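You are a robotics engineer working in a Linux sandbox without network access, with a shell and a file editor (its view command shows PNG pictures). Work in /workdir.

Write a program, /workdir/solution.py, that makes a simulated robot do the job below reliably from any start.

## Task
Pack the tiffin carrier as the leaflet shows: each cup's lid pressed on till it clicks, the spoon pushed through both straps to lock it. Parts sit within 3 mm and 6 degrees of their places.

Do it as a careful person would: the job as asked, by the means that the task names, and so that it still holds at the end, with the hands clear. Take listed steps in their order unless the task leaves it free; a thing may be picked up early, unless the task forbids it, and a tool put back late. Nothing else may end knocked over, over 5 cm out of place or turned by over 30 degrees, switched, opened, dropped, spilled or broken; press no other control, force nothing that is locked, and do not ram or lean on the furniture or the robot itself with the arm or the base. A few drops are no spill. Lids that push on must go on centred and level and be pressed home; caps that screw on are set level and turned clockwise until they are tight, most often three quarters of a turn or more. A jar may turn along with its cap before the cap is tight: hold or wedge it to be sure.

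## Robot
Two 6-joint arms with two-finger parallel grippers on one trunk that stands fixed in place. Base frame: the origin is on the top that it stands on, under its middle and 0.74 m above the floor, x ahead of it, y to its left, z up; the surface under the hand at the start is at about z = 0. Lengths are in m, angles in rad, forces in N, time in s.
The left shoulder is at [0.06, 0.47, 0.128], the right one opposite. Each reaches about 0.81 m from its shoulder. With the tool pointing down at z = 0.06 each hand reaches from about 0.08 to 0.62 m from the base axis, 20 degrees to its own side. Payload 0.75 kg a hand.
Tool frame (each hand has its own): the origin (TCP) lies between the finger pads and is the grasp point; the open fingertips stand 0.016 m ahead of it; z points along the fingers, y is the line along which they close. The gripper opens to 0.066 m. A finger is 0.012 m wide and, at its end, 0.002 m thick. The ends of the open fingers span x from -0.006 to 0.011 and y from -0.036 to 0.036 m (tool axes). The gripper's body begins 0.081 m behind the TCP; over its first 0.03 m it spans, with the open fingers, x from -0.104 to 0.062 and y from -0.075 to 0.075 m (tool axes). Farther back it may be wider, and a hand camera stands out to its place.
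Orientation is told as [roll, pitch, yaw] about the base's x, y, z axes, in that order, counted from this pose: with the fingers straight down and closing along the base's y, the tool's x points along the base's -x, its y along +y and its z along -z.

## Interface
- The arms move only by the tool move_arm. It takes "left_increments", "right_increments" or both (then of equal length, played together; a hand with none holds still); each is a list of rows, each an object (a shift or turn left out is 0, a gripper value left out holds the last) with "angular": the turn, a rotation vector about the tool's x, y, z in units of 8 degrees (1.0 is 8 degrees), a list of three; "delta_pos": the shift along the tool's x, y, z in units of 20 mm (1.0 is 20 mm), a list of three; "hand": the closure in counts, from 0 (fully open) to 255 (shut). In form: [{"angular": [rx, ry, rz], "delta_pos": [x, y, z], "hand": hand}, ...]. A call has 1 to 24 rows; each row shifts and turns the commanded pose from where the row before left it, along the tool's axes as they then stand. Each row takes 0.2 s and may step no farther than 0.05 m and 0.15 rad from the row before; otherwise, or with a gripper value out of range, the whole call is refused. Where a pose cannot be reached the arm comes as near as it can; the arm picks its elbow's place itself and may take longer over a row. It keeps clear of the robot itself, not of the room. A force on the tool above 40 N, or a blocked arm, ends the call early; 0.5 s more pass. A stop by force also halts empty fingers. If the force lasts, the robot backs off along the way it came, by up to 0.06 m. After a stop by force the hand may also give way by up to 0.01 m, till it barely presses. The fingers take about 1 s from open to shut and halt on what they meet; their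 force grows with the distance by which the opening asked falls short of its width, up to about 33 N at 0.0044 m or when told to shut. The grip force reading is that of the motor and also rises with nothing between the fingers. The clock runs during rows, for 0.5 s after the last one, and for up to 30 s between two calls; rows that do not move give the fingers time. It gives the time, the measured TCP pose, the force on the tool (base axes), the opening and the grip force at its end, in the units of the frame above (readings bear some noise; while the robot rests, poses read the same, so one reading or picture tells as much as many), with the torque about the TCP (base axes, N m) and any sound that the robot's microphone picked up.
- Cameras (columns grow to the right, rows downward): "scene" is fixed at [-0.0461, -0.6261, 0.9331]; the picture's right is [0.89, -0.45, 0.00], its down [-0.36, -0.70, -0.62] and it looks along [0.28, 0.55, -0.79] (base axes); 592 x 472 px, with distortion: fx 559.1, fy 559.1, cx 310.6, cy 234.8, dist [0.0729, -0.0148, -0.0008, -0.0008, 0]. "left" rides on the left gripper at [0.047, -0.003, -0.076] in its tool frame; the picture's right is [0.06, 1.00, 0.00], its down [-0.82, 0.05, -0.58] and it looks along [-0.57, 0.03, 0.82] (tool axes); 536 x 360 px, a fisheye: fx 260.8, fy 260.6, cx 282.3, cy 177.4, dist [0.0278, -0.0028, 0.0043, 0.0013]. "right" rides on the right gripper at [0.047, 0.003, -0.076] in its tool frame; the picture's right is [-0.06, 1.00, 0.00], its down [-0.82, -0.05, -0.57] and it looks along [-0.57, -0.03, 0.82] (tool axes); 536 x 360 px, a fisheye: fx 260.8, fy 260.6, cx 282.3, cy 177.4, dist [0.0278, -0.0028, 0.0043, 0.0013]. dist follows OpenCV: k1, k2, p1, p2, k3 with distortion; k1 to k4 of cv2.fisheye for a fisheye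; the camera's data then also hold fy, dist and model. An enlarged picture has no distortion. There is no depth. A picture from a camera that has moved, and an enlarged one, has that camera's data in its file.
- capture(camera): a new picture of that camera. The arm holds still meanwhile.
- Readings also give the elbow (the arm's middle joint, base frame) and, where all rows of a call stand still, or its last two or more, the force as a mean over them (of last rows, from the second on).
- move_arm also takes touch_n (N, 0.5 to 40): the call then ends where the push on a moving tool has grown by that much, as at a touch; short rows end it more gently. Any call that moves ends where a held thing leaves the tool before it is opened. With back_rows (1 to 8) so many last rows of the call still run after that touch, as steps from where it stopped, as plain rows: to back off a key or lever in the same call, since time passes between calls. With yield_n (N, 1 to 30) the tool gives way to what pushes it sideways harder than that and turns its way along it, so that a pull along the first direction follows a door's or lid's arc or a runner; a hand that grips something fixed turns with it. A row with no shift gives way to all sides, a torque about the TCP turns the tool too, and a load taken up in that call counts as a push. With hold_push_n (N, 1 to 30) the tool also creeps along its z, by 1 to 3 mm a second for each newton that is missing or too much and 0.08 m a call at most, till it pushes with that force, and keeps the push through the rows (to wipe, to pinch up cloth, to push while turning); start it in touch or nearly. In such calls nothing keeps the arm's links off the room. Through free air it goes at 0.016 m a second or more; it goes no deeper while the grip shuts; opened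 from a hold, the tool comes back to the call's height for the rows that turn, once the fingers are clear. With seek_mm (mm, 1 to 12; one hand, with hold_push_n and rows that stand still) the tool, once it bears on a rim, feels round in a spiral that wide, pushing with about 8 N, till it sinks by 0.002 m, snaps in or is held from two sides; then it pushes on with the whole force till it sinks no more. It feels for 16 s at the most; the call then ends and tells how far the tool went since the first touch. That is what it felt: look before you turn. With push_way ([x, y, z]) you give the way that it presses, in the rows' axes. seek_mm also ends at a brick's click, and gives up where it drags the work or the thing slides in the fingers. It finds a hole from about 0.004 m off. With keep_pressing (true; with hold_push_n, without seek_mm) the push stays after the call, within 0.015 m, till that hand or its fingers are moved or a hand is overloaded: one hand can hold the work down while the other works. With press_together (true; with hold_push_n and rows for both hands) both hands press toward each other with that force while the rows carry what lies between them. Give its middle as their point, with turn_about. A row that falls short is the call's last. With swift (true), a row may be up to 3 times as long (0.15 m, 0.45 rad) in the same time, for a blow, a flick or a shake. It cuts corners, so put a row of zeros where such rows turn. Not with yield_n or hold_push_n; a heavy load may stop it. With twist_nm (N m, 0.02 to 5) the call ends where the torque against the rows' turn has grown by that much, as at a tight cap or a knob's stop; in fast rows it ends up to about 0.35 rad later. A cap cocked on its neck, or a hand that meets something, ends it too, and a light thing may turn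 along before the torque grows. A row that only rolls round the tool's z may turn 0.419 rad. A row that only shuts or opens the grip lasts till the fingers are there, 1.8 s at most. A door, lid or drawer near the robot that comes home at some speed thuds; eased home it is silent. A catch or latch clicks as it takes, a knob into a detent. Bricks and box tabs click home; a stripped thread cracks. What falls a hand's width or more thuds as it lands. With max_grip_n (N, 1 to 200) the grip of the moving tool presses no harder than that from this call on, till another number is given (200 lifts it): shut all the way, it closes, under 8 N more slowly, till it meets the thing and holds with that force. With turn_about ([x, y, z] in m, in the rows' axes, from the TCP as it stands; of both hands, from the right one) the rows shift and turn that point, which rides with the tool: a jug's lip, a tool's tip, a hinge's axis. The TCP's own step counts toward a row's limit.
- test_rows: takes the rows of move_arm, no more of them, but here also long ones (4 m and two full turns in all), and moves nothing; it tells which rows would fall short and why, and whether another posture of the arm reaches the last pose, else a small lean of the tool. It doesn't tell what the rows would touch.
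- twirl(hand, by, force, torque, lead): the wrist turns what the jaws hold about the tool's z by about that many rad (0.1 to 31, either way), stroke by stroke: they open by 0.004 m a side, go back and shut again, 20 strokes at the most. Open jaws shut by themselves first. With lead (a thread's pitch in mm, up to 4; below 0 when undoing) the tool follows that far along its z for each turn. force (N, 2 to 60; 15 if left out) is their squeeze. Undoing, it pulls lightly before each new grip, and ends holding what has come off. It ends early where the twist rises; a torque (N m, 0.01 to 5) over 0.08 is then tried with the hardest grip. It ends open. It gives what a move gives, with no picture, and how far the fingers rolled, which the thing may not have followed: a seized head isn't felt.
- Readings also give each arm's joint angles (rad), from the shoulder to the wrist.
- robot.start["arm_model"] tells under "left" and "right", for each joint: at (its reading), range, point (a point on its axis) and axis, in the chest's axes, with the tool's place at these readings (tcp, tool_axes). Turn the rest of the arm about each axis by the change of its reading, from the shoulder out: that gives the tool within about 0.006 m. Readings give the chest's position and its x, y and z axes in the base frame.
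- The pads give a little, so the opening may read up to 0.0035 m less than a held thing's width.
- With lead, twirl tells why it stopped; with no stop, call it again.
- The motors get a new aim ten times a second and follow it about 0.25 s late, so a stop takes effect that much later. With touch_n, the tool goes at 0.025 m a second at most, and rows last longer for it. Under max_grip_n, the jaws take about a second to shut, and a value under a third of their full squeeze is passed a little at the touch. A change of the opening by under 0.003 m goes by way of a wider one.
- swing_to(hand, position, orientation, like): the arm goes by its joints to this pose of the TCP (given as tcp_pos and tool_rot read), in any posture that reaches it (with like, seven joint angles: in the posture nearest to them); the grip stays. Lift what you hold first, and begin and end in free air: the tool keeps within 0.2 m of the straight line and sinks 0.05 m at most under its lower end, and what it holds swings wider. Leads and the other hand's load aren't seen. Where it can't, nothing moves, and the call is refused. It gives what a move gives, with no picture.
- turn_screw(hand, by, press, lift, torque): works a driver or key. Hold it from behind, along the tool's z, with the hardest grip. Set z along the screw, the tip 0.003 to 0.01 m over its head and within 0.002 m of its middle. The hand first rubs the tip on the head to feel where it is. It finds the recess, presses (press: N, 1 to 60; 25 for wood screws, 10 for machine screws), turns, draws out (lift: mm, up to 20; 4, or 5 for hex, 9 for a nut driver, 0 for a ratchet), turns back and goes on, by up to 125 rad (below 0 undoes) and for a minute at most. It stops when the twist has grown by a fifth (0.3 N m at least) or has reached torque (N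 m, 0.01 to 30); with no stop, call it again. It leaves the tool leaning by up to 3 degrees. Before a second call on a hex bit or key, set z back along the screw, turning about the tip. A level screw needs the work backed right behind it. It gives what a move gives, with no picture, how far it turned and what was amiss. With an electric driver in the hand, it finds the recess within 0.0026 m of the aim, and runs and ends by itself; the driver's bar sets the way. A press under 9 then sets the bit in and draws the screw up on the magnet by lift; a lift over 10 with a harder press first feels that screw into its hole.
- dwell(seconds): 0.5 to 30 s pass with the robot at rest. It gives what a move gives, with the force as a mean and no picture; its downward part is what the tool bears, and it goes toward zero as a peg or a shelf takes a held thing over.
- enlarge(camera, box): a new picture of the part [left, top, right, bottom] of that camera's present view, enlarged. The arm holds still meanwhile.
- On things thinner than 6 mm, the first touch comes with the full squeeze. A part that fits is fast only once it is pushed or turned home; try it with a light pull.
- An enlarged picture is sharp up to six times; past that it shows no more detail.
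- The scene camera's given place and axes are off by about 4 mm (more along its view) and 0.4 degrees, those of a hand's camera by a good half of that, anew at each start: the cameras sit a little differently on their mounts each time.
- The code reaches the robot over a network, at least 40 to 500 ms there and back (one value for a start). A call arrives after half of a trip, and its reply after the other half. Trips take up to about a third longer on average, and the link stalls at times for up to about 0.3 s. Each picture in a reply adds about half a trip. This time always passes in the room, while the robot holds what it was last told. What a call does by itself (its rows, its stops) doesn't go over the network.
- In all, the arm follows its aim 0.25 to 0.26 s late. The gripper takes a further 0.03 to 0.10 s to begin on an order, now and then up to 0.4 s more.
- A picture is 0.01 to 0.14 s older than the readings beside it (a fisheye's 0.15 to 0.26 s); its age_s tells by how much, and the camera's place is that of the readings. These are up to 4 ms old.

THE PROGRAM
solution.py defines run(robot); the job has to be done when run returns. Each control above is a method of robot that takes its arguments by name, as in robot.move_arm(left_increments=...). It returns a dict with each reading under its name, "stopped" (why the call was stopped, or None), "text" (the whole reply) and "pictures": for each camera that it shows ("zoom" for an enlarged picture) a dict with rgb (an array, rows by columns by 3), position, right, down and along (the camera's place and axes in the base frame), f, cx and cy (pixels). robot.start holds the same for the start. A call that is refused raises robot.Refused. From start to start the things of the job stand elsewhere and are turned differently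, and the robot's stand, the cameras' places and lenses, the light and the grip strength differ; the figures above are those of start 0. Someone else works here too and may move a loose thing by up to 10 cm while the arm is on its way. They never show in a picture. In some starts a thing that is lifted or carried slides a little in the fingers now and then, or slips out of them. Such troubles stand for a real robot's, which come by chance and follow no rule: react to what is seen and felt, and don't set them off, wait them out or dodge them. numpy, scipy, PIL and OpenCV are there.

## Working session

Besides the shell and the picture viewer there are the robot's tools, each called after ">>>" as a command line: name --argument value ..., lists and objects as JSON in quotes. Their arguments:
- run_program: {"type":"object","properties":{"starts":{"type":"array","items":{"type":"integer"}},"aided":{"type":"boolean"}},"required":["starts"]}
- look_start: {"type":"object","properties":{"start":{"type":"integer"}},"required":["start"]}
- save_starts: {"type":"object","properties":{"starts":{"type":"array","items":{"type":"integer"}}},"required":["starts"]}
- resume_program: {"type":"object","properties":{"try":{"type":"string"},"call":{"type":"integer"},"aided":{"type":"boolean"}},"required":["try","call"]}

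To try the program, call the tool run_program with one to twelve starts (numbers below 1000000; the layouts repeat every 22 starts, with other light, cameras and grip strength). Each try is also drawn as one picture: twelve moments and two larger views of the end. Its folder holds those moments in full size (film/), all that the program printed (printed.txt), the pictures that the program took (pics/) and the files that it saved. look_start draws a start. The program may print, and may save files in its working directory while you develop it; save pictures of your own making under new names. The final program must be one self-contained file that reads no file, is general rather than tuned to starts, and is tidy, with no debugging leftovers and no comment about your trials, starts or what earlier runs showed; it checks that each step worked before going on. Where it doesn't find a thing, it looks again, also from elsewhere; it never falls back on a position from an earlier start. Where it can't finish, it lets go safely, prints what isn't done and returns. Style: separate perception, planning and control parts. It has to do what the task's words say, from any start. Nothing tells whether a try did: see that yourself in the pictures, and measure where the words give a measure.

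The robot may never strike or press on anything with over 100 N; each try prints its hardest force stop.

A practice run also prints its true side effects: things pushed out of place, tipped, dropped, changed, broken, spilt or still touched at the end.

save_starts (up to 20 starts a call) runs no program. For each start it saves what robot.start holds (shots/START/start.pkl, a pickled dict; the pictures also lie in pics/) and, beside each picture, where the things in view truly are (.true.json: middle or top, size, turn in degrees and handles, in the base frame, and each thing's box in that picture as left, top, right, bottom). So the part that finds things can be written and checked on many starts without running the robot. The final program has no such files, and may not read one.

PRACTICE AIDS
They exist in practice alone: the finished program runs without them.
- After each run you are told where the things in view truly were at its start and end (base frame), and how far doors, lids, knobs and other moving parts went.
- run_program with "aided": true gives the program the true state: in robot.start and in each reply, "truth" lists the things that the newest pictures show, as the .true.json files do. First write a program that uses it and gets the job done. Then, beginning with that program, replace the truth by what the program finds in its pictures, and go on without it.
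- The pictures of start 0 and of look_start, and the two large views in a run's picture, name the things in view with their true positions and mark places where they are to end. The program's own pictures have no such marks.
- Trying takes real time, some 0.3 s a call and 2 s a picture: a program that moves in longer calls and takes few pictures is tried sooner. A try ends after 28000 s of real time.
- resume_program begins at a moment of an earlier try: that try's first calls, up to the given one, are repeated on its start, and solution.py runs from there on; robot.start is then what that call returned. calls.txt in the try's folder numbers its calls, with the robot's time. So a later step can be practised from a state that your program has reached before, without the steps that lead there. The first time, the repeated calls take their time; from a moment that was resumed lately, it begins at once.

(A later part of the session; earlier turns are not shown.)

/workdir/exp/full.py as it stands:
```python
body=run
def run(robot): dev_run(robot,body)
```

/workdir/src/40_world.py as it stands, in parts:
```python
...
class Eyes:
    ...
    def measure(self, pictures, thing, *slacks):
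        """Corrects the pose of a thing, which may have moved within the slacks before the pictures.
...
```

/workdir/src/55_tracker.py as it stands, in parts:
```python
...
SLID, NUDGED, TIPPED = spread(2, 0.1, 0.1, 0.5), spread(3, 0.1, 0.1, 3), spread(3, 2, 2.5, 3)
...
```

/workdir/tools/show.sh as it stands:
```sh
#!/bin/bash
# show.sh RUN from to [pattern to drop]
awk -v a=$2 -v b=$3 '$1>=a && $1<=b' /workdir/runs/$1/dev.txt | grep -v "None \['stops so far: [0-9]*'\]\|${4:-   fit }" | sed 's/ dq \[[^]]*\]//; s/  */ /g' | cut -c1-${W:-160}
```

```bash
cd /workdir; cat > /tmp/e.py <<'EOF'
import sys; sys.path.insert(0,'tools'); from sub import sub
sub('40','''    def measure(self, pictures, thing, *slacks):''','''    def measure(self, pictures, thing, *slacks, least=0.42):''')
sub('40','''if m.fit.quality > 0.42)''','''if m.fit.quality > least)''')
sub('55','''thing, NUDGED)):
            self.world.lose''','''thing, NUDGED, least=0.65)):
            self.world.lose''')
sub('55','''.max() + 0.5:''','''.max() + (0.5 if pictures else 1.3):''')
sub('55','''        return bool(seen and steady)''','''        return steady and (thing.bearer is limb if seen is None else seen)''')
sub('55','''tells whether both are seen and in order."""''','''tells whether both are in order.

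        A thing that is hidden counts as in order while it is held.
        """''')
EOF
python3 /tmp/e.py; export W=150; bash tools/show.sh 028_start146 975 1156 'fit\|see\|mv' | cut -d' ' -f1,5- | head -70
```

```text
978 -0. -2.] off [ 0.1 0.1 -0. -0. -0. 0. ] F [2.5, -10.8, 17.6]
979 -> 12.3 25.0
986 True [182.8 6.2 51.1] [ 0.2 -0.8 1.5] tip [ 91.6 3. 235. ]
989 True [184.9 -6.1 -3. ] [ 0.2 0.2 -1.6] tip [ 94.3 -2.8 182.8]
992 True [184.5 5.8 -1.1] [-0.4 0. 1.1] tip [ 93.8 3.6 184.4]
995 True [185.1 4.7 -1.7] [-0.2 0.1 1. ] tip [ 94.5 2.5 184. ]
998 True [184.8 0.7 -0.3] [ 0.2 0.1 -0.1] tip [ 94.1 1. 185.4]
1001 True [163.8 -6.5 -0.8] [-0.3 0.2 -2.1] tip [ 73.2 -2.2 184.8]
1004 True [184.8 1.6 -2.5] [ 0. -0.2 -0.2] tip [ 94.2 2. 182.6]
1007 True [163.6 -0.4 -2.7] [ 0. -0.3 -0.1] tip [ 73. -0. 181.9]
1010 True [159.8 -0.2 -3.7] [ 0.1 -0.5 0.2] tip [ 69.2 -0.6 180.5]
1013 True [162.9 0.4 2.4] [ 0.1 0.1 -0.3] tip [ 72.2 0.9 187.8]
1016 True [160.2 -2. 1.7] [-0. -0.3 -0.7] tip [ 69.5 -0.4 186.3]
1019 True [163.1 1.1 0.6] [ 0. 0.4 -0.1] tip [ 72.4 1.4 186.7]
1023 True [159.6 2.9 0.4] [-0.3 -0.3 1. ] tip [ 69. 0.8 185.1]
1026 True [162.3 0.3 -4.3] [ 0.1 0.2 -0. ] tip [ 71.6 0.3 181.4]
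1027 it does not go in
1028 -> 11.8 25.1
1034 True [184.5 -0.3 52.7] [ 0.2 0.3 -0.1] tip [ 93.2 -0.1 238.9]
1037 True [181.8 -0.7 -4.2] [ 0.1 -2.7 0.6] tip [ 91.3 -2. 175.7]
1040 True [183.9 -0.3 -0.4] [-0.3 -0. 0.1] tip [ 93.2 -0.5 185.1]
1043 True [160.8 1.3 0.4] [-0.3 0.1 0. ] tip [ 70.1 1.2 185.8]
1047 True [151.5 0.3 0.1] [ 0.1 0.1 -0.4] tip [ 60.8 1. 185.4]
1050 True [133.5 0.1 -0.3] [ 0. -0. -0.2] tip [ 42.8 0.5 184.6]
1053 True [88.8 -0.8 0.2] [ 0.7 0.1 -0.3] tip [ -1.9 -0.3 184.7]
1056 True [44.4 -0.7 0.3] [ 0.7 0.3 -0.4] tip [-46.3 0. 184.8]
1059 True [30.3 -0.2 -1.4] [ 3. -0.4 -0.2] tip [-60.4 0.1 181.6]
1063 True [25.1 -0.2 2.3] [-0.2 2.5 -1.2] tip [-65.5 2.2 191.3]
1066 True [27.5 0.4 -1.5] [ 0.7 2. -0.3] tip [-63.1 1.1 186.5]
1069 True [44.4 0.5 -0.9] [1.7 0.6 0.1] tip [-46.2 0.2 184.4]
1073 True [30.3 0.2 -2.3] [ 3.9 -1.6 0.6] tip [-60.3 -0.9 178.3]
1076 True [45.8 0.4 1.1] [-0. 0. -0.1] tip [-44.9 0.6 185.2]
1079 True [30.9 1.4 0.7] [-1.3 -0.3 0.1] tip [-59.8 1.1 184. ]
1083 True [20.5 -0.5 -0.9] [ 2.3 -2.1 0.6] tip [-70. -1.5 178.5]
1086 True [30.1 -0.5 -0.4] [ 0.6 -0. -0.4] tip [-60.6 0.4 183.3]
1089 True [24.4 -0.5 -0.5] [ 0.1 -0.4 -0.2] tip [-66.2 0. 182.4]
1092 True [29.3 0.2 -2. ] [-0.6 1. -0.2] tip [-61.3 0.6 184. ]
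1097 True [23.8 0.2 -0.7] [-2.7 4.7 -0.6] tip [-66.5 1.6 192.8]
1100 True [25. 2.4 -0. ] [ 2.2 -1.7 2.9] tip [-65.4 -3.6 180.2]
1101 it does not go in
1107 -> 11.2 24.8
1114 True [184.5 -4. 1.7] [-1.4 0.6 -1.6] tip [ 93.8 -0.7 188.4]
1117 True [184. 0.5 1.1] [-0.7 -0.1 -0.2] tip [ 93.3 0.8 186.3]
1120 True [162.8 0.8 1.3] [-0.5 -0.1 -0.1] tip [ 72.1 1.1 186.2]
1125 True [152.6 0.5 0.7] [-0.4 0.1 -0.2] tip [ 61.9 0.9 186.1]
1128 True [134.6 0.1 0. ] [-0. -0.1 -0.2] tip [ 43.9 0.5 184.9]
1131 True [90.1 0.5 -0.1] [0.9 0.3 0.3] tip [ -0.6 -0. 184.9]
1134 True [43.8 0.2 -0.4] [ 0.8 -0.2 -0.1] tip [-46.9 0.5 183.2]
1137 True [29.3 0.5 0.1] [ 0.4 0.1 -0.2] tip [-61.4 0.9 184.2]
1140 True [19.9 0.6 0.5] [ 0.5 0.2 -0.4] tip [-70.8 1.4 184.6]
1143 True [8.2 2. 0. ] [0.1 0. 1.2] tip [-82.5 -0.5 183.7]
1147 True [ 1. 0.1 -0.6] [ 0.5 -0.2 -0.5] tip [-89.7 1.1 182.5]
1149 -> 28.1 0.0
1152 True [-0.8 -0. 0.6] [0.6 0.5 0.1] tip [-91.5 -0.1 185.2]
1156
```

```bash
cd /workdir; awk '$1>=984 && $1<=1026' runs/028_start146/dev.txt | grep 'mv\|see spoon\|see frame' | tr -s ' ' | cut -c1-160 | head -44
```

```text
984 1388 mv l [383 496 250] miss [-0.3 -0.5 -0.3] dq [-0.1 -2.1 3.3 -2. -2.6 -0.3] F [-1.7, 0.0, -2.4]
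986 1388 see spoon True n 203 81 q l69/l87/s98/s100 sur 16 2 [ 0.1 -2. -0.4] [ 1.2 -0. 0.3] err [-2.9 -8.6 1. ] yaw 0.2 tilt 1.6/1
986 1388 see frame True n 297 922 q l38/l44/l46/l47/l43/s68/s71 sur 24 0 [ 0.4 -0. 0. ] [ 0. 0. -1.3] err [-4. -9.1 -0.2] yaw -1.4 tilt 0.1/0
987 1392 mv l [391 498 195] miss [ 0.1 0.2 -2.8] dq [ 0.4 8.4 0. 0.1 2.2 -1.7] F [4.4, 1.0, -0.6]
989 1392 see spoon True n 200 86 q l94/l94/s100/s100 sur 1 1 [ 0.1 -0.4 -0.1] [-0.1 -0.4 -0.1] err [-3. -8.4 0.1] yaw -0.5 tilt 0.5/1
989 1392 see frame True n 202 943 q l38/l47/l53/l37/l46/s69/s74 sur 12 6 [-0.5 0.2 0. ] [0. 0. 1.6] err [-4.7 -9. -0.2] yaw 0.1 tilt 0.1/0
990 1394 mv l [382 499 198] miss [-0.9 -0.2 -0.8] dq [-0.3 -3. 5.9 0.2 -3.2 -0.6] F [4.6, 1.7, 2.9]
992 1394 see spoon True n 200 84 q l93/l93/s98/s98 sur 0 0 [ 0.1 -0. -0. ] [ 0. -0.2 -0. ] err [-3.2 -8.5 0.4] yaw 0.1 tilt 0.7/1
992 1394 see frame True n 216 947 q l42/l52/l51/l47/l53/s75/s75 sur 21 0 [ 0.6 -0.1 0. ] [ 0. 0. -1.] err [-4.1 -9.2 -0.1] yaw -0.9 tilt 0.0/0
993 1397 mv l [389 499 197] miss [-0. 0.5 -1.8] dq [ 1.8 2.5 3.2 -0.7 -3.1 1.8] F [1.1, 1.0, -0.9]
995 1397 see spoon True n 200 86 q l94/l94/s99/s99 sur 0 1 [ 0.1 -0.1 -0. ] [-0. -0.2 -0. ] err [-2.8 -9. 0.7] yaw -0.0 tilt 0.5/2
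995 1397 see frame True n 206 952 q l41/l46/l49/l45/l46/s70/s72 sur 17 0 [0.2 0.1 0. ] [ 0. 0. -1.2] err [-4. -9. -0.1] yaw -2.2 tilt 0.0/0
996 1400 mv l [394 498 198] miss [-0.7 -0.2 -0.8] dq [ 0.5 1.5 0.9 -1.2 3.1 1.2] F [1.2, 1.5, -0.8]
998 1400 see spoon True n 200 89 q l94/l94/s99/s99 sur 0 1 [ 0.1 -0. 0. ] [ 0. -0.2 -0. ] err [-3.3 -8.6 -0.1] yaw -0.1 tilt 0.5/2
998 1400 see frame True n 215 943 q l40/l41/l47/l44/l43/s67/s69 sur 1 0 [-0.1 0. 0. ] [-0. 0. 0.] err [-4.2 -9. -0.1] yaw -2.1 tilt 0.0/0
999 1403 mv l [392 477 198] miss [-0.3 1. -0.7] dq [ 3.1 -4.4 7.3 -0.2 -8.7 3.3] F [-0.7, 1.0, -2.6]
1001 1403 see spoon True n 200 87 q l90/l90/s99/s99 sur 0 1 [0. 0. 0.1] [-0.1 -0. -0. ] err [-3.2 -8.6 0.4] yaw -0.1 tilt 0.6/2
1001 1403 see frame True n 212 981 q l41/l47/l49/l38/l47/s66/s72 sur 23 10 [-0.7 -0.1 0. ] [0. 0. 2.] err [-4.9 -9.1 -0.1] yaw -0.0 tilt 0.0/0
1002 1406 mv l [383 499 197] miss [-1.1 0.2 -0. ] dq [-0.4 -3.2 3.6 2.1 0. 1.1] F [3.5, 0.3, 1.4]
1004 1406 see spoon True n 199 84 q l92/l86/s99/s99 sur 1 0 [ 0. -0. -0.1] [ 0.1 -0. -0. ] err [-3. -9.1 0. ] yaw -0.3 tilt 0.8/2
1004 1406 see frame True n 205 951 q l58/l59/l60/l59/l60/s74/s74 sur 1 0 [0. 0.1 0. ] [0. 0. 0.] err [-4.8 -9.1 -0.1] yaw -0.1 tilt 0.1/0
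1005 1410 mv l [384 477 196] miss [ 1. 0.4 -0.6] dq [ 0.4 1.5 0.3 1. -4.8 3.9] F [8.3, -0.3, 2.1]
1007 1410 see spoon True n 199 86 q l88/l93/s100/s100 sur 12 0 [-0. -0.2 -0.1] [0.4 0. 0. ] err [-3. -8.4 0.6] yaw -0.3 tilt 1.0/2
1007 1410 see frame True n 211 991 q l48/l50/l46/l50/l49/s73/s73 sur 0 0 [ 0. -0. 0.] [-0. -0. -0.] err [-4.8 -9.1 -0.1] yaw -0.1 tilt 0.1/0
1008 1412 mv l [384 474 195] miss [ 0.9 6.6 -1.1] dq [12.5 4. -0.7 12.7 -2.9 4.3] F [5.6, 5.8, 0.1]
1010 1412 see spoon True n 200 88 q l87/l85/s98/s98 sur 2 0 [-0.1 0.1 0.2] [-0.2 -0.1 -0.1] err [-2.4 -9.3 0.6] yaw 0.0 tilt 1.2/2
1010 1412 see frame True n 203 996 q l53/l49/l48/l48/l49/s72/s72 sur 0 0 [ 0. -0.1 0. ] [ 0. -0. 0.] err [-4.8 -8.1 -0.1] yaw -0.1 tilt 0.1/0
1011 1415 mv l [383 477 201] miss [ 0.2 -0. 0.2] dq [ 0.1 1.2 -1.9 -0.4 1.9 2.8] F [3.7, -0.7, 1.9]
1013 1415 see spoon True n 200 110 q l90/l90/s97/s97 sur 0 1 [-0.1 0.1 -0. ] [-0. -0. -0.] err [-2.8 -8.3 0.7] yaw -0.4 tilt 0.6/2
1013 1415 see frame True n 225 991 q l50/l51/l46/l53/l52/s74/s74 sur 1 0 [ 0.1 -0. 0. ] [ 0. 0. -0.] err [-4.7 -8.2 -0.1] yaw -0.1 tilt 0.1/0
1014 1418 mv l [384 472 201] miss [0.8 5.5 0.2] dq [ 9.9 1.2 -2.1 11.5 -1.5 0.9] F [0.8, 4.2, -2.8]
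1016 1418 see spoon True n 199 102 q l91/l89/s99/s99 sur 4 1 [-0.3 0.1 0.3] [-0.3 0. -0.3] err [-2.4 -8.7 0. ] yaw -0.1 tilt 1.0/2
1016 1418 see frame True n 211 996 q l50/l50/l55/l52/l51/s47/s69 sur 1 21 [ 0.7 -1.7 -0. ] [-0. 0. 0.8] err [-4. -8.9 -0.1] yaw 0.7 tilt 0.1/0
1017 1421 mv l [381 475 199] miss [0.3 0. 0.1] dq [ 2.5 -0.1 -0.2 -4. -1.3 6.5] F [7.8, 0.1, 2.7]
1019 1421 see spoon True n 200 111 q l92/l94/s99/s99 sur 1 0 [-0.1 0.1 0.3] [-0.2 -0. -0.1] err [-2.6 -8.7 -0.1] yaw -0.7 tilt 0.3/2
1019 1421 see frame True n 216 974 q l51/l55/l57/l53/l53/s72/s72 sur 3 0 [-0. 0. -0.] [-0. 0. -0.2] err [-4. -8.9 -0.1] yaw 0.5 tilt 0.1/0
1020 1423 mv l [381 474 199] miss [-0.3 -1. -0. ] dq [-2.3 -2.4 2.7 -1.1 -2.5 0.2] F [-4.1, -1.4, -5.0]
1021 1425 mv l [381 471 199] miss [0.2 5.8 0.3] dq [12.2 -0.9 -0.1 9.1 -1.3 4.6] F [-1.2, 6.4, -4.2]
1023 1425 see spoon True n 199 108 q l89/l93/s99/s99 sur 12 0 [-0.3 -0.2 0.5] [-0.3 -0.3 -0.3] err [-3. -9.5 -0.3] yaw -0.6 tilt 1.0/2
1023 1425 see frame True n 208 985 q l49/l47/l51/l48/l44/s48/s67 sur 1 16 [-0.8 -1.3 -0. ] [-0. -0. -0.9] err [-4.8 -8.2 -0.1] yaw -0.5 tilt 0.1/0
1024 1427 mv l [386 473 194] miss [ 0.1 -0.8 -0.4] dq [-1.9 -0.1 1.4 -0.9 -2. -2. ] F [-4.2, -1.3, -5.4]
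1026 1427 see spoon True n 201 113 q l88/l89/s96/s97 sur 1 0 [-0. 0. 0.2] [-0.2 0.1 -0. ] err [-3. -9. 0.1] yaw -0.7 tilt 0.5/2
1026 1427 see frame True n 205 992 q l50/l50/l45/l53/l52/s70/s72 sur 0 0 [ 0.1 -0.1 0. ] [-0. -0. -0.] err [-4.7 -8.2 -0.1] yaw -0.6 tilt 0.1/0
```

```bash
cd /workdir; ls; ls runs | tail -30; wc -l src/*; cat tools/build.sh
```

```text
__pycache__
exp
pics
runs
shots
solution.py
src
start0
tools
v
025_start137
025_start138
025_start140
025_start141
025_start143
025_start144
025_start145
025_start146
025_start147
025_start153
026_start110
026_start111
026_start137
026_start145
027_start110
027_start111
027_start137
027_start145
028_start138
028_start140
028_start146
028_start157
028_start160
028_start162
028_start165
028_start166
028_start171
028_start173
028_start175
028_start99
   144 src/00_head.py
   204 src/10_shapes.py
   160 src/20_robot.py
   269 src/30_vision.py
   288 src/40_world.py
   159 src/50_finder.py
   156 src/55_tracker.py
   452 src/60_planning.py
   132 src/70_control.py
   331 src/80_job.py
  2295 total
#!/bin/bash
# build.sh final | build.sh [experiment.py]
cd /workdir
if [ "$1" = final ]; then cat src/*.py > solution.py; else cat src/*.py tools/dev.py ${1:-exp/full.py} > solution.py; fi
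python3 -m py_compile solution.py && wc -l solution.py
```

```bash
cd /workdir; cat src/55_tracker.py src/40_world.py src/00_head.py
```

```text
# ======================================================================================
# Perception: keeping track of things that may have moved
# ======================================================================================

SLID, NUDGED, TIPPED = spread(2, 0.1, 0.1, 0.5), spread(3, 0.1, 0.1, 3), spread(3, 2, 2.5, 3)
SHOVED, MOVED = spread(12, 0.1, 0.1, 8), spread(45, 0.1, 0.1, 15)


def slip_of(thing):
    """How far a held thing may slide and turn between the pads."""
    shift = lever(thing.pose()[:3, 3] - carry(thing.bearer.pose(), PAD)) @ axes_of(thing.bearer)
    return shift @ np.diag(np.square([2 * MM, 0.5 * MM, 2 * MM, 4 * DEG, 4 * DEG, 2.5 * DEG])) @ shift.T


def play_of(part):
    """How far a part of the stack may slide at a touch."""
    return SLID / 25 if part.kind in (*TIERS, "cover") else SLID


def distance(thing, place):
    return norm(thing.pose()[:2, 3] - place[:2, 3])


class Tracker:
    """Checks that things are where the world model has them."""

    def __init__(self, eyes):
        self.eyes, self.world = eyes, eyes.world
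        self.frame = next(thing for thing in self.world.missing if thing.kind == "frame")

    def take_bearings(self, picture, *without):
        """Refines the camera's pose together with the poses of the things on the table."""
        for thing in sorted(self.world.known(), key=lambda t: distance(t, picture.read_pose)):
            if thing.bearer is None and thing not in without:
                self.eyes.measure([picture], thing)

    def take_stock(self, picture):
        self.take_bearings(picture)
        Search(self.eyes, picture).run()

    def review(self, picture, place, without):
        """Checks the things around a place; one that is not seen counts as moved if it shows up elsewhere."""
        world = self.world
        unseen = [thing for thing in world.known()
                  if thing.bearer is None and thing not in (without, self.frame) and distance(thing, place) < 0.15
                  and self.eyes.measure([picture], thing, NUDGED) is False]
        if unseen:
            world.missing += unseen
            Search(self.eyes, picture).run()
            world.missing = [thing for thing in world.missing if thing not in unseen]

    def recognise(self, picture, thing):
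        """Makes sure of a thing that is about to be taken; the scene camera has the second word."""
        eyes = self.eyes
        if not (eyes.measure([picture], thing, NUDGED, SHOVED)
                or eyes.measure([eyes.scene_picture(thing)], thing, NUDGED, least=0.65)):
            self.world.lose(thing)
            raise Setback("it is not where it was")
        if thing.kind == "spoon":
            self.lay_flat(thing)

    def lay_flat(self, spoon):
        """A spoon that seems to lie about flat on its rest or on the table does so exactly."""
        below, (_, rest) = levelled(spoon.pose(), 0), self.world.clutter[0]
        place = below @ (SPOON_ON_REST if deviation(below, rest, SPOON_REST.skin)[0] < 30 * MM else SPOON_ON_TABLE)
        if deviation(spoon.pose(), place, [0 * UP, 80 * MM * AHEAD])[1] < 6 * MM:
            self.world.pin(spoon, place, spread(50, 0.7, 0.4, 50))

    def check_lugs(self, tier, slack, *pictures):
        """From afar a tier's lugs are easily mistaken; close pictures settle where they are."""
        eyes, scores = self.eyes, np.zeros(len(LUG_TURNS))
        close_up = eyes.scene_picture(tier)
        for picture in (*pictures, close_up) if eyes.measure([close_up], tier, slack) else pictures:
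            scores += Search(eyes, picture).lug_scores(tier.kind, tier.pose(), eyes.screens(picture, [tier]))
        if scores.max() > scores[[-2, -1, 0, 1, 2]].max() + (0.5 if pictures else 1.3):
            tier.turn(LUG_TURNS[scores.argmax()])
            self.world.loosen(tier, spread(1, 0, 0, 3))
            raise Setback("its lugs are elsewhere than they seemed")

    def check_frame(self, *pictures):
        """Follows the frame with all that is in it; tells whether it seems to stand upright."""
        world, frame = self.world, self.frame
        before = frame.pose()
        world.loosen(frame, NUDGED / 200)
        gone = self.eyes.measure(pictures, frame, NUDGED, TIPPED, SHOVED, MOVED) is False
        tilt = tilt_of(frame.pose())
        if tilt > 0.2 * DEG:
            world.loosen(frame, TIPPED)
            world.pin(frame, levelled(frame.pose(), 0), spread(50, 0.1, 0.05, 50))
        if gone and not any(thing.bearer is frame for thing in world.things):
            world.lose(frame)
            raise Setback("the frame is not where it was")
        if distance(frame, before) > 15 * MM:
            raise Setback("the frame has been moved")
        return tilt < 1.2 * DEG and not gone

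    def neighbours(self, thing, seat):
        """The other parts that sit in the frame at about the seat's height."""
        return [part for part in self.world.things
                if part is not self.frame and part.goes_with(self.frame) and not part.goes_with(thing)
                and part.bearer.kind != "lid" and abs(part.pose()[2, 3] - seat.pose()[2, 3]) < 40 * MM]

    def watch(self, limb, thing, seat):
        """Looks with two cameras at a thing near its seat; tells whether both are in order.

        A thing that is hidden counts as in order while it is held.
        """
        eyes = self.eyes
        shown = [thing, self.frame] if seat.base else [thing]
        pictures = [eyes.hand_picture(limb), eyes.scene_picture(*shown)]
        slack = slip_of(thing) if thing.bearer is limb else TIPPED
        self.take_bearings(pictures[0], *shown)
        self.world.loosen(thing, slack / 200)
        seen = eyes.measure(pictures, thing, slack, 9 * slack)
        steady = seat.base is None or self.check_frame(*pictures)
        for part in self.neighbours(thing, seat) if seat.base else []:
            eyes.measure(pictures, part, play_of(part))
        return steady and (thing.bearer is limb if seen is None else seen)

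    def join(self, lid, seat, slack):
        """Takes in that a lid is fast on its cup, which may have moved within the slack."""
        self.world.loosen(seat.base, slack)
        self.world.pin(lid, seat.pose(), spread(0.2, 0.4, 0.5, 50), seat.base)
        self.world.hand_over(seat.base, lid)

    def cup_hangs(self, limb, lid, seat):
        """Tells whether the cup hangs under the lifted lid rather than stands where it stood."""
        def evidence(picture):
            samples = eyes.outline(picture, cup)[0]
            samples = samples[samples[:, 0, 2] < lid.pose()[2, 3] - 8 * MM]
            return len(samples) > 10 and (eyes.match(picture, cup, samples, SLID / 4).quality - 0.55) * len(samples)

        eyes, cup, scores = self.eyes, seat.base, []
        pictures = [eyes.hand_picture(limb), eyes.scene_picture(lid, self.frame)]
        eyes.measure(pictures, lid, slip_of(lid), 9 * slip_of(lid))
        for local in inverse(cup.bearer.pose()) @ lid.pose() @ inverse(seat.way[0]), cup.local:
            cup.local = local
            scores.append(sum(map(evidence, pictures)))
        if scores[0] > scores[1] + 15:
            self.join(lid, seat, spread(10, 100, 10, 0))
        return cup.bearer is lid

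    def see_off(self, limb, thing, seat):
        """Looks at a thing that was let go; if it stands about level on its support, it does so exactly."""
        world = self.world
        world.loosen(thing, TIPPED / 4)
        for part in [self.frame, *self.neighbours(thing, seat)] if seat.base else []:
            world.loosen(part, play_of(part) / 9)
        if not (self.watch(limb, thing, seat) or self.watch(limb, thing, seat)):
            raise Setback("it is not seen where it was put")
        thing.turn(seat.nearest_turn(thing))
        if seat.forces and seat.miss(thing)[1] < 4 * MM:
            nested = seat.base is self.frame and seat.miss(thing)[0] < 6 * MM
            world.pin(thing, seat.pose(), spread(0.6 if nested else 50, 0.3, 0.15, 50), seat.base)


# ======================================================================================
# Perception: the world model
# ======================================================================================

STILL = spread(0, 0, 0, 0)
Match = namedtuple("Match", "fit slack")


class Thing:
    """A part or a camera, with its pose relative to its bearer: a limb, a thing or none."""

    def __init__(self, kind, local, bearer=None):
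        self.kind, self.shape = kind, SHAPES.get(kind)
        self.local, self.bearer = local, bearer

    def pose(self):
        return base_of(self.bearer) @ self.local

    def goes_with(self, other):
        return other in (self, self.bearer) or isinstance(self.bearer, Thing) and self.bearer.goes_with(other)

    def turn(self, turn):
        self.local = self.local @ turn

    def correct(self, change):
        self.local = nudged(self.local, change)


def base_of(bearer):
    return np.eye(4) if bearer is None else bearer.pose()


def axes_of(bearer):
    """Turns a delta from the bearer's axes into the base's."""
    return np.kron(np.eye(2), base_of(bearer)[:3, :3])


def stacked(readings):
    rows, values, noises = zip(*readings)
    return np.concatenate(rows), np.concatenate(values), block_diag(*noises)


class World:
    """A Kalman filter over the poses of things and cameras and the errors of the limbs.

    A thing that has gone missing stays among the things, as an obstacle, until it is found.
    """

    def __init__(self, start):
        self.things, self.slots, self.doubt = [], {}, np.zeros((0, 0))
        self.limbs = {name: self.enrol(Limb(name, start), Limb.DOUBT) for name in HANDS}
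        self.clutter, self.ground = [], ConvexHull([*ring(0.05), self.limbs["left"].shoulder[:2, 3]])
        self.cameras = {}
        for name, data in start["pictures"].items():
            limb = self.limbs.get(name)
            camera = Thing("camera", inverse(base_of(limb)) @ camera_pose(data), limb)
            doubt = spread(2.3, 2.8, 0.25, 0.25) if limb else spread(5, 6, 0.45, 0.45)
            self.cameras[name] = self.enrol(camera, doubt)
        self.missing = [self.enrol(Thing(kind, pose()), np.zeros((6, 6)))
                        for kind, count in KIT.items() for _ in range(count)]

    def enrol(self, item, doubt):
        slot = self.slots[item] = slice(len(self.doubt), len(self.doubt) + len(doubt))
        self.doubt = np.pad(self.doubt, (0, len(doubt)))
        self.doubt[slot, slot] = doubt
        return item

    def known(self):
        return [thing for thing in self.things if not any(map(thing.goes_with, self.missing))]

    def loose(self, kind):
        return [thing for thing in self.known() if thing.kind == kind and thing.bearer is None]

    def lose(self, thing):
        """Takes it that the thing is no longer where it was; if it was carried, it has fallen."""
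        self.hand_over(thing, None)
        thing.local = levelled(thing.local, 0)
        self.missing.append(thing)

    def find(self, thing, place, doubt):
        """Takes a missing thing to be at this place, whatever was known of it before."""
        slot = self.slots[thing]
        self.doubt[slot] = self.doubt[:, slot] = 0
        self.doubt[slot, slot] = doubt
        thing.bearer, thing.local = None, place
        self.missing.remove(thing)
        if thing not in self.things:
            self.ground = ConvexHull(np.r_[self.ground.points, carry(place, thing.shape.skin[::12])[:, :2]])
            self.things.append(thing)
            if thing.kind == "spoon":
                self.clutter.append((SPOON_REST, levelled(place, 0)))

    def held_by(self, limb):
        return next((thing for thing in self.things if thing.bearer is limb), None)

    def slopes(self, item, origin):
        """How the item's delta about this origin depends on the state."""
        if item is None:
            return np.zeros((6, len(self.doubt)))
        is_limb = isinstance(item, Limb)
        result = self.slopes(None if is_limb else item.bearer, origin)
        own = item.sensitivity() if is_limb else axes_of(item.bearer)
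        result[:, self.slots[item]] = lever(origin - item.pose()[:3, 3]) @ own
        return result

    def surprise(self, rows, values, noise):
        return values @ np.linalg.solve(rows @ self.doubt @ rows.T + noise, values)

    def update(self, rows, values, noise):
        shared = rows @ self.doubt
        gain = np.linalg.solve(shared @ rows.T + noise, shared).T
        lessened = self.doubt - gain @ shared
        self.doubt = (lessened + lessened.T) / 2
        for item, slot in self.slots.items():
            item.correct(gain[slot] @ values)

    def loosen(self, thing, doubt):
        """Allows that the thing has moved on its bearer."""
        axes, slot = axes_of(thing.bearer), self.slots[thing]
        self.doubt[slot, slot] += axes.T @ doubt @ axes

    def unsettle(self, limb, angles):
        """Allows that the joints' offsets have changed by about these angles."""
        index = self.slots[limb].start + np.arange(6)
        self.doubt[index, index] += np.square(angles)

    def pin(self, thing, place, doubt, reference=None):
        """Takes in that the thing stands at this place, as seen from the reference."""
        origin = thing.pose()[:3, 3]
        rows = self.slopes(thing, origin) - self.slopes(reference, origin)
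        self.update(rows, difference(place, thing.pose()), doubt)

    def hand_over(self, thing, bearer):
        place = thing.pose()
        change = np.eye(len(self.doubt))
        change[self.slots[thing]] = axes_of(bearer).T @ (self.slopes(thing, place[:3, 3])
                                                         - self.slopes(bearer, place[:3, 3]))
        self.doubt = change @ self.doubt @ change.T
        thing.bearer, thing.local = bearer, inverse(base_of(bearer)) @ place

    def fixtures(self):
        return [(HEAD_POLE, pose())] + [limb.base() for limb in self.limbs.values()] + self.clutter


class Eyes:
    """Takes pictures and corrects the world model by them."""

    def __init__(self, robot, world):
        self.robot, self.world = robot, world
        self.scene_lens = Lens(robot.start["pictures"]["scene"])

    def hand_picture(self, limb):
        picture = Picture(self.robot.capture(camera=limb.name)["pictures"][limb.name], limb.name)
        start = self.robot.start
        mount = inverse(Limb(limb.name, start).pose()) @ camera_pose(start["pictures"][limb.name])
        limb.read_pose(picture.read_pose @ inverse(mount))
        return picture

    def scene_tile(self, centre, width):
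        size = self.scene_lens.size
        half = size / size[0] * np.clip(width, size[0] / 6, size[0]) / 2
        centre = np.clip(centre, half, size - half)
        corners = np.r_[centre - half, centre + half].round().astype(int)
        return self.robot.enlarge(camera="scene", box=corners.tolist())["pictures"]["zoom"]

    def scene_picture(self, *things, margin=0.03):
        """An enlarged view of these things."""
        lens, view = self.scene_lens, inverse(self.world.cameras["scene"].pose())
        points = np.concatenate([carry(view @ thing.pose(), thing.shape.skin) for thing in things])
        pixels = lens.project(points)
        extent = np.ptp(pixels, axis=0) + 2 * margin * lens.focal / points[:, 2].mean()
        centre = (pixels.min(axis=0) + pixels.max(axis=0)) / 2
        return Picture(self.scene_tile(centre, (extent / lens.size).max() * lens.size[0]), "scene")

    def overview(self):
        size = self.scene_lens.size
        return Picture(mosaic([self.scene_tile(size * [u, v], 0.37 * size[0])
                               for u, v in itertools.product((0, 0.5, 1), repeat=2)]), "scene")

    def screens(self, picture, things=(), margin=-0.3 * MM):
        """What may hide these things in the picture."""
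        world = self.world
        screens = [(*fixture, 3 * MM) for fixture in world.fixtures()]
        for name, limb in world.limbs.items():
            if name == picture.camera:
                screens += [(*link, 1.2 * MM) for link in limb.shapes() if link[0] is not PALM]
            else:
                screens += [(*link, 3 * MM) for link in limb.shapes()]
        return screens + [(t.shape, t.pose(), margin) for t in world.known() if t not in things]

    def outline(self, picture, thing):
        return visible_outline(thing.shape, thing.pose(), picture, self.world.cameras[picture.camera].pose(),
                               self.screens(picture, [thing]))

    def match(self, picture, anchor, samples, slack):
        """Fits edge samples that go with the anchor, which may have moved within the slack."""
        world, camera = self.world, self.world.cameras[picture.camera]
        origin = samples[:, 0].mean(axis=0)
        slopes = world.slopes(anchor, origin) - world.slopes(camera, origin)
        shift = lever(origin - base_of(anchor)[:3, 3])
        return Fit(picture, camera.pose(), samples, origin,
                   slopes @ world.doubt @ slopes.T + shift @ slack @ shift.T)

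    def reading(self, fit, anchor, blur=STILL):
        """Rows, values and noise for the filter; the blur is what the samples' own errors leave open."""
        camera = self.world.cameras[fit.picture.camera]
        slopes = self.world.slopes(anchor, fit.origin) - self.world.slopes(camera, fit.origin)
        floor = np.hypot(0.2, 0.4 * fit.pixel / MM)
        noise = np.eye(6) + fit.rows @ (blur + spread(floor, floor, 0.25, 0.2)) @ fit.rows.T
        return fit.rows @ slopes, fit.values, noise

    def best_fit(self, picture, thing, slacks):
        """Fits a thing with all that it bears, trying ever wider slacks while the fit is poor.

        A short arc fits any rim, so a glimpse of a round thing gets no slack.
        """
        outlines = [self.outline(picture, part) for part in self.world.things if part.goes_with(thing)]
        samples, share = np.concatenate([outline for outline, _ in outlines]), max(share for _, share in outlines)
        if len(samples) < 16 or share < 0.15:
            return None
        if thing.kind in ROUND and share < 0.3:
            slacks = ()
        best = Match(self.match(picture, thing, samples, STILL), slacks[0] if slacks else STILL)
        for rank, slack in enumerate(slacks):
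            fit = self.match(picture, thing, samples, slack)
            if fit.quality > (max(best.fit.quality + 0.08, 0.5) if rank else best.fit.quality + 0.03):
                best = Match(fit, slack)
            if best.fit.quality > 0.6:
                break
        return best

    def accept(self, matches, thing):
        """Takes in fits if they agree with each other and, within their slack, with the model."""
        world, doubt = self.world, self.world.doubt.copy()
        reading = stacked([self.reading(fit, thing) for fit, _ in matches])
        if world.surprise(*reading) > 6 + 4 * len(matches):
            world.loosen(thing, max((slack for _, slack in matches), key=np.trace))
        if world.surprise(*reading) > 40:
            world.doubt = doubt
            return False
        world.update(*reading)
        return True

    def measure(self, pictures, thing, *slacks, least=0.42):
        """Corrects the pose of a thing, which may have moved within the slacks before the pictures.

        Tells whether it is there, or None if the pictures cannot show that.
        """
        matches = list(filter(None, (self.best_fit(picture, thing, slacks) for picture in pictures)))
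        good = sorted((m for m in matches if m.fit.quality > least), key=lambda m: -m.fit.quality)
        before = thing.pose()
        if not (good and (self.accept(good, thing) or self.accept(good[:1], thing))):
            return False if matches else None
        if len(slacks) > 1 and deviation(thing.pose(), before, thing.shape.skin).max() > 10 * MM:
            self.world.loosen(thing, slacks[0])
            return self.measure(pictures, thing)
        return True

    def calibrate(self, limb):
        """Takes a picture with a hand's camera and corrects that limb and the things around it."""
        picture = self.hand_picture(limb)
        self.check_mount(picture)
        self.align(picture)
        return picture

    def align(self, picture):
        """Finds where a hand's camera is from all the things that are roughly known."""
        limb = self.world.limbs[picture.camera]
        samples = np.concatenate([self.outline(picture, thing)[0] for thing in self.world.known()
                                  if not thing.goes_with(limb)] + [np.zeros((0, 4, 3))])
        if len(samples) > 30:
            fit = self.match(picture, None, samples, spread(2, 2, 0.1, 0.1))
            reading = self.reading(fit, None, spread(2, 2, 0.5, 0.5))
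            if fit.quality > 0.3 and self.world.surprise(*reading) < 30:
                self.world.update(*reading)

    def check_mount(self, picture):
        """Finds how a hand's camera sits from the fingers that it shows."""
        limb, camera = self.world.limbs[picture.camera], self.world.cameras[picture.camera]
        samples = np.concatenate([visible_outline(*finger, picture, camera.pose(), [])[0]
                                  for finger in limb.shapes()[3:]])
        blur = spread(0.2, 0.3, 0.3, 0.3)
        fit = self.match(picture, limb, samples, blur)
        reading = self.reading(fit, limb, blur)
        if fit.quality > 0.5 and self.world.surprise(*reading) < 30:
            self.world.update(*reading)


"""Packs a tiffin carrier: three tiers, six lidded cups, the cover and the locking spoon.

Models      shapes of the parts and of the robot, and the arms' kinematics
Perception  fits those shapes to the edges in pictures; one Kalman filter holds the
            poses of the parts and the calibration errors of the arms and cameras
Planning    grasps, set-down spots and collision-free paths
Control     follows joint paths while making up for the joints' friction
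Job         the leaflet's steps, each of them checked before the next
"""
import itertools
from collections import namedtuple
from contextlib import suppress
from functools import lru_cache

import cv2
import numpy as np
from scipy.linalg import block_diag
from scipy.spatial import ConvexHull, cKDTree
from scipy.spatial.transform import Rotation

MM = 1e-3
DEG = np.pi / 180
AHEAD, _, UP = np.eye(3)
HANDS = ("left", "right")


class Setback(Exception):
    """A step did not work out this time."""


class Blocked(Setback):
    """An arm has met something."""


class Unfinished(Exception):
    """The job cannot go on."""


# ======================================================================================
# Models: poses
# ======================================================================================

def rot_x(angle):
    c, s = np.cos(angle), np.sin(angle)
    return np.array([[1, 0, 0], [0, c, -s], [0, s, c]])


def rot_y(angle):
    c, s = np.cos(angle), np.sin(angle)
    return np.array([[c, 0, s], [0, 1, 0], [-s, 0, c]])


def rot_z(angle):
    c, s = np.cos(angle), np.sin(angle)
    return np.array([[c, -s, 0], [s, c, 0], [0, 0, 1]])


def rot_of(vector):
    return cv2.Rodrigues(np.asarray(vector, float))[0]


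def vector_of(rot):
    sine = np.array([rot[2, 1] - rot[1, 2], rot[0, 2] - rot[2, 0], rot[1, 0] - rot[0, 1]]) / 2
    return sine if np.trace(rot) > 2.99999 else cv2.Rodrigues(rot)[0].ravel()


def pose(position=(0, 0, 0), rot=None):
    result = np.eye(4)
    result[:3, 3] = position
    if rot is not None:
        result[:3, :3] = rot
    return result


def inverse(t):
    return pose(-t[:3, 3] @ t[:3, :3], t[:3, :3].T)


def carry(t, points):
    return np.asarray(points) @ t[:3, :3].T + t[:3, 3]


def nudged(t, delta):
    """The pose shifted by delta[:3] and turned about its own origin by delta[3:]."""
    return pose(t[:3, 3] + delta[:3], rot_of(delta[3:]) @ t[:3, :3])


def difference(t, reference):
    """The delta that nudges the reference onto t."""
    return np.r_[t[:3, 3] - reference[:3, 3], vector_of(t[:3, :3] @ reference[:3, :3].T)]


def raised(t, height):
    return pose(UP * height) @ t


def yaw_of(t):
    return np.arctan2(t[1, 0], t[0, 0])


def tilt_of(t):
    return np.arccos(np.clip(t[2, 2], -1, 1))


def levelled(t, height=None):
    """The pose turned upright by the shortest way, at the given height if there is one."""
    axis = np.cross(t[:3, 2], UP)
    rot = rot_of(axis / (norm(axis) + 1e-12) * tilt_of(t)) @ t[:3, :3]
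    return pose([t[0, 3], t[1, 3], t[2, 3] if height is None else height], rot)


def lever(offset):
    """Maps a delta about one origin to the same motion about an origin at this offset."""
    result = np.eye(6)
    x, y, z = offset
    result[:3, 3:] = [[0, z, -y], [-z, 0, x], [y, -x, 0]]
    return result


def norm(vectors):
    return np.linalg.norm(vectors, axis=-1)


def unit(vectors):
    return vectors / (norm(vectors)[..., None] + 1e-12)


def wrapped(angle):
    return (angle + np.pi) % (2 * np.pi) - np.pi


def deviation(place, goal, points, direction=UP):
    """How far these points are from where the goal would have them: across a direction and along it."""
    shifts = carry(place, points) - carry(goal, points)
    along = shifts @ direction
    return np.array([norm(shifts - np.outer(along, direction)).max(), abs(along).max()])


def spread(across, height, tilt, turn):
    """Covariance of a delta from its standard deviations in mm and degrees."""
    return np.diag(np.square([across * MM, across * MM, height * MM,
                              tilt * DEG, tilt * DEG, turn * DEG]))
```

```bash
cd /workdir; cat src/70_control.py
```

```text
# ======================================================================================
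# Control
# ======================================================================================

FAST, STEADY, SLOW = 0.17, 0.06, 0.03


class Arm:
    """Drives a limb. A joint rests off its command by its droop and trails it by its friction."""

    FRICTION = np.array([[3, 9, 8, 2.5, 4.5, 2.5], [0, 1.8, 0, 0, 0, 0]]) * 1e-3
    DROOP = np.array([[0, 3.5, 0, 0, 1.5, 0], [0, 3, 1.7, 8, 4, 0]]) * 1e-3
    COMPLIANCE = np.array([7, 4.2, 2, 25, 12, 60]) * 1e-3

    def __init__(self, robot, world, limb):
        self.robot, self.world, self.limb = robot, world, limb
        self.aim = limb.reckoned(limb.joints)
        self.trims = {way: np.zeros(6) for way in (-1, 1)}
        self.reply, self.clicked = robot.start, False

    def call(self, control, **arguments):
        try:
            self.reply = control(**arguments)
        except self.robot.Refused as refusal:
            raise Setback(f"a move was refused: {refusal}") from refusal
        self.clicked |= any(sound in str(self.reply.get("heard")) for sound in ("snap", "click"))
        for limb in self.world.limbs.values():
            before = limb.joints
            limb.read(self.reply)
            self.world.unsettle(limb, 0.002 * np.sqrt(abs(limb.joints - before)))
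        if self.reply["stopped"]:
            self.aim = self.limb.reckoned(self.limb.joints)
            trouble = Setback if "left the tool" in self.reply["stopped"] else Blocked
            raise trouble(f"the arm {self.reply['stopped']}")

    def play(self, rows, opening, **options):
        if opening is not None:
            rows[0]["hand"] = int(round(255 * (1 - opening / FULL_OPENING)))
        for chunk in np.array_split(rows, -(-len(rows) // 24)):
            self.call(self.robot.move_arm, **{self.limb.name + "_increments": list(chunk)}, **options)

    def command(self, joints, ways, push=0 * UP):
        """The joint command that holds these readings, each joint moving one way or resting."""
        held = self.world.held_by(self.limb)
        forces = [(2, PAD, -push)] + ([(2, held.local[:3, 3], -UP * WEIGHTS[held.kind])] if held else [])
        load = gravity_torques(joints)
        trim = (self.trims[1] * (1 + ways) + self.trims[-1] * (1 - ways)) / 2
        return (joints + trim + ways * (self.FRICTION[0] + self.FRICTION[1] * abs(load))
                - self.DROOP[0] - self.DROOP[1] * load - self.COMPLIANCE * joint_torques(joints, forces))

    def send(self, commands, opening=None):
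        """Plays joint commands as rows; the robot keeps its last aim between calls."""
        rows = []
        for goal in map(self.limb.reckoned, commands):
            start, delta = self.aim, difference(goal, self.aim)
            count = int(max(norm(delta[:3]) / 0.048, norm(delta[3:]) / 0.145)) + 1
            for k in range(count):
                aim = nudged(start, delta * (k + 1) / count)
                step = inverse(self.aim) @ aim
                rows.append({"delta_pos": (step[:3, 3] / 0.02).tolist(),
                             "angular": (vector_of(step[:3, :3]) / (8 * DEG)).tolist()})
                self.aim = aim
        self.play(rows, opening)

    def regain_aim(self):
        """Sets the robot's aim anew, as it shifts it by itself near its body; a straight elbow is bent up."""
        name, joints = self.limb.name, self.limb.joints
        posture = list(self.reply[name + "_joint angles"])
        if posture[3] < 0.33:
            joints = bent(joints, 1.1)
            posture[1::2] = joints[[1, 2, 4]].tolist()
        aim = self.limb.reckoned(self.command(joints, 0))
        angles = Rotation.from_matrix(aim[:3, :3] @ TOOL_DOWN).as_euler("xyz")
        with suppress(Setback):
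            self.call(self.robot.swing_to, hand=name, position=aim[:3, 3].tolist(),
                      orientation=angles.tolist(), like=posture)
            self.aim = aim

    def paced(self, path, speed):
        """One joint vector for each row of a path, starting and ending softly."""
        tools = [self.limb.reckoned(joints) for joints in path]
        deltas = np.array([difference(b, a) for a, b in zip(tools, tools[1:])])
        effort = np.cumsum(np.r_[0, np.maximum(norm(deltas[:, :3]), 0.3 * norm(deltas[:, 3:])) + 1e-9])
        count = int(effort[-1] / (0.2 * speed) + min(2, effort[-1] / 0.01)) + 1
        rates = np.minimum(2.5, np.minimum(np.arange(count), np.arange(count)[::-1]) + 1)
        marks = np.cumsum(rates) / rates.sum() * effort[-1]
        return list(np.array([np.interp(marks, effort, column) for column in np.transpose(path)]).T)

    def follow(self, legs, speed, free=True, opening=None):
        """Follows joint paths, leading each joint by its friction; in free air it learns the lead."""
        commands, last = [], self.limb.joints
        for path in legs:
            rows = self.paced([last] + path, speed)
            moves = np.ptp([last] + rows, axis=0) > 0.0012
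            for joints in rows:
                ways, last = np.sign(joints - last) * moves, joints
                commands.append(self.command(joints, ways))
        self.send(commands + commands[-1:] + [self.command(last, 0)], opening)
        if free and abs(last - self.limb.joints).max() > 0.025:
            self.regain_aim()
        elif free:
            for way, trim in self.trims.items():
                trim += 0.3 * (ways == way) * np.clip(last - self.limb.joints, -0.008, 0.008)
                trim.clip(-0.015, 0.015, out=trim)

    def slide(self, goal, speed=STEADY, free=True, opening=None):
        path = straight(self.limb, self.limb.pose(), goal)
        if abs(np.diff([self.limb.joints] + path, axis=0)).max() > 0.6:
            raise Setback("the arm cannot go straight there")
        self.follow([path], speed, free, opening)

    def settle(self, goal, points, tolerance, direction=UP, free=True):
        """Tries until these points of the tool are within the tolerance (mm, across and along)."""
        for _ in range(5):
            if (deviation(self.limb.pose(), goal, points, direction) < np.multiply(tolerance, MM)).all():
                break
            self.slide(goal, SLOW, free)

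    def press(self, goal, push):
        """Aims at the goal while the fingertips push with this force."""
        joints = self.limb.solve(goal)
        ways = np.clip((self.limb.solve(pose(unit(push) * MM) @ goal) - joints) / 0.001, -1, 1)
        start = joints_for(inverse(self.limb.shoulder) @ self.aim)
        self.send(np.linspace(start, self.command(joints, ways, push), 4)[1:])

    def relax(self):
        self.send([self.command(self.limb.joints, 0)])

    def grip(self, opening, force=FULL_SQUEEZE):
        self.play([{}], opening, max_grip_n=force)
```

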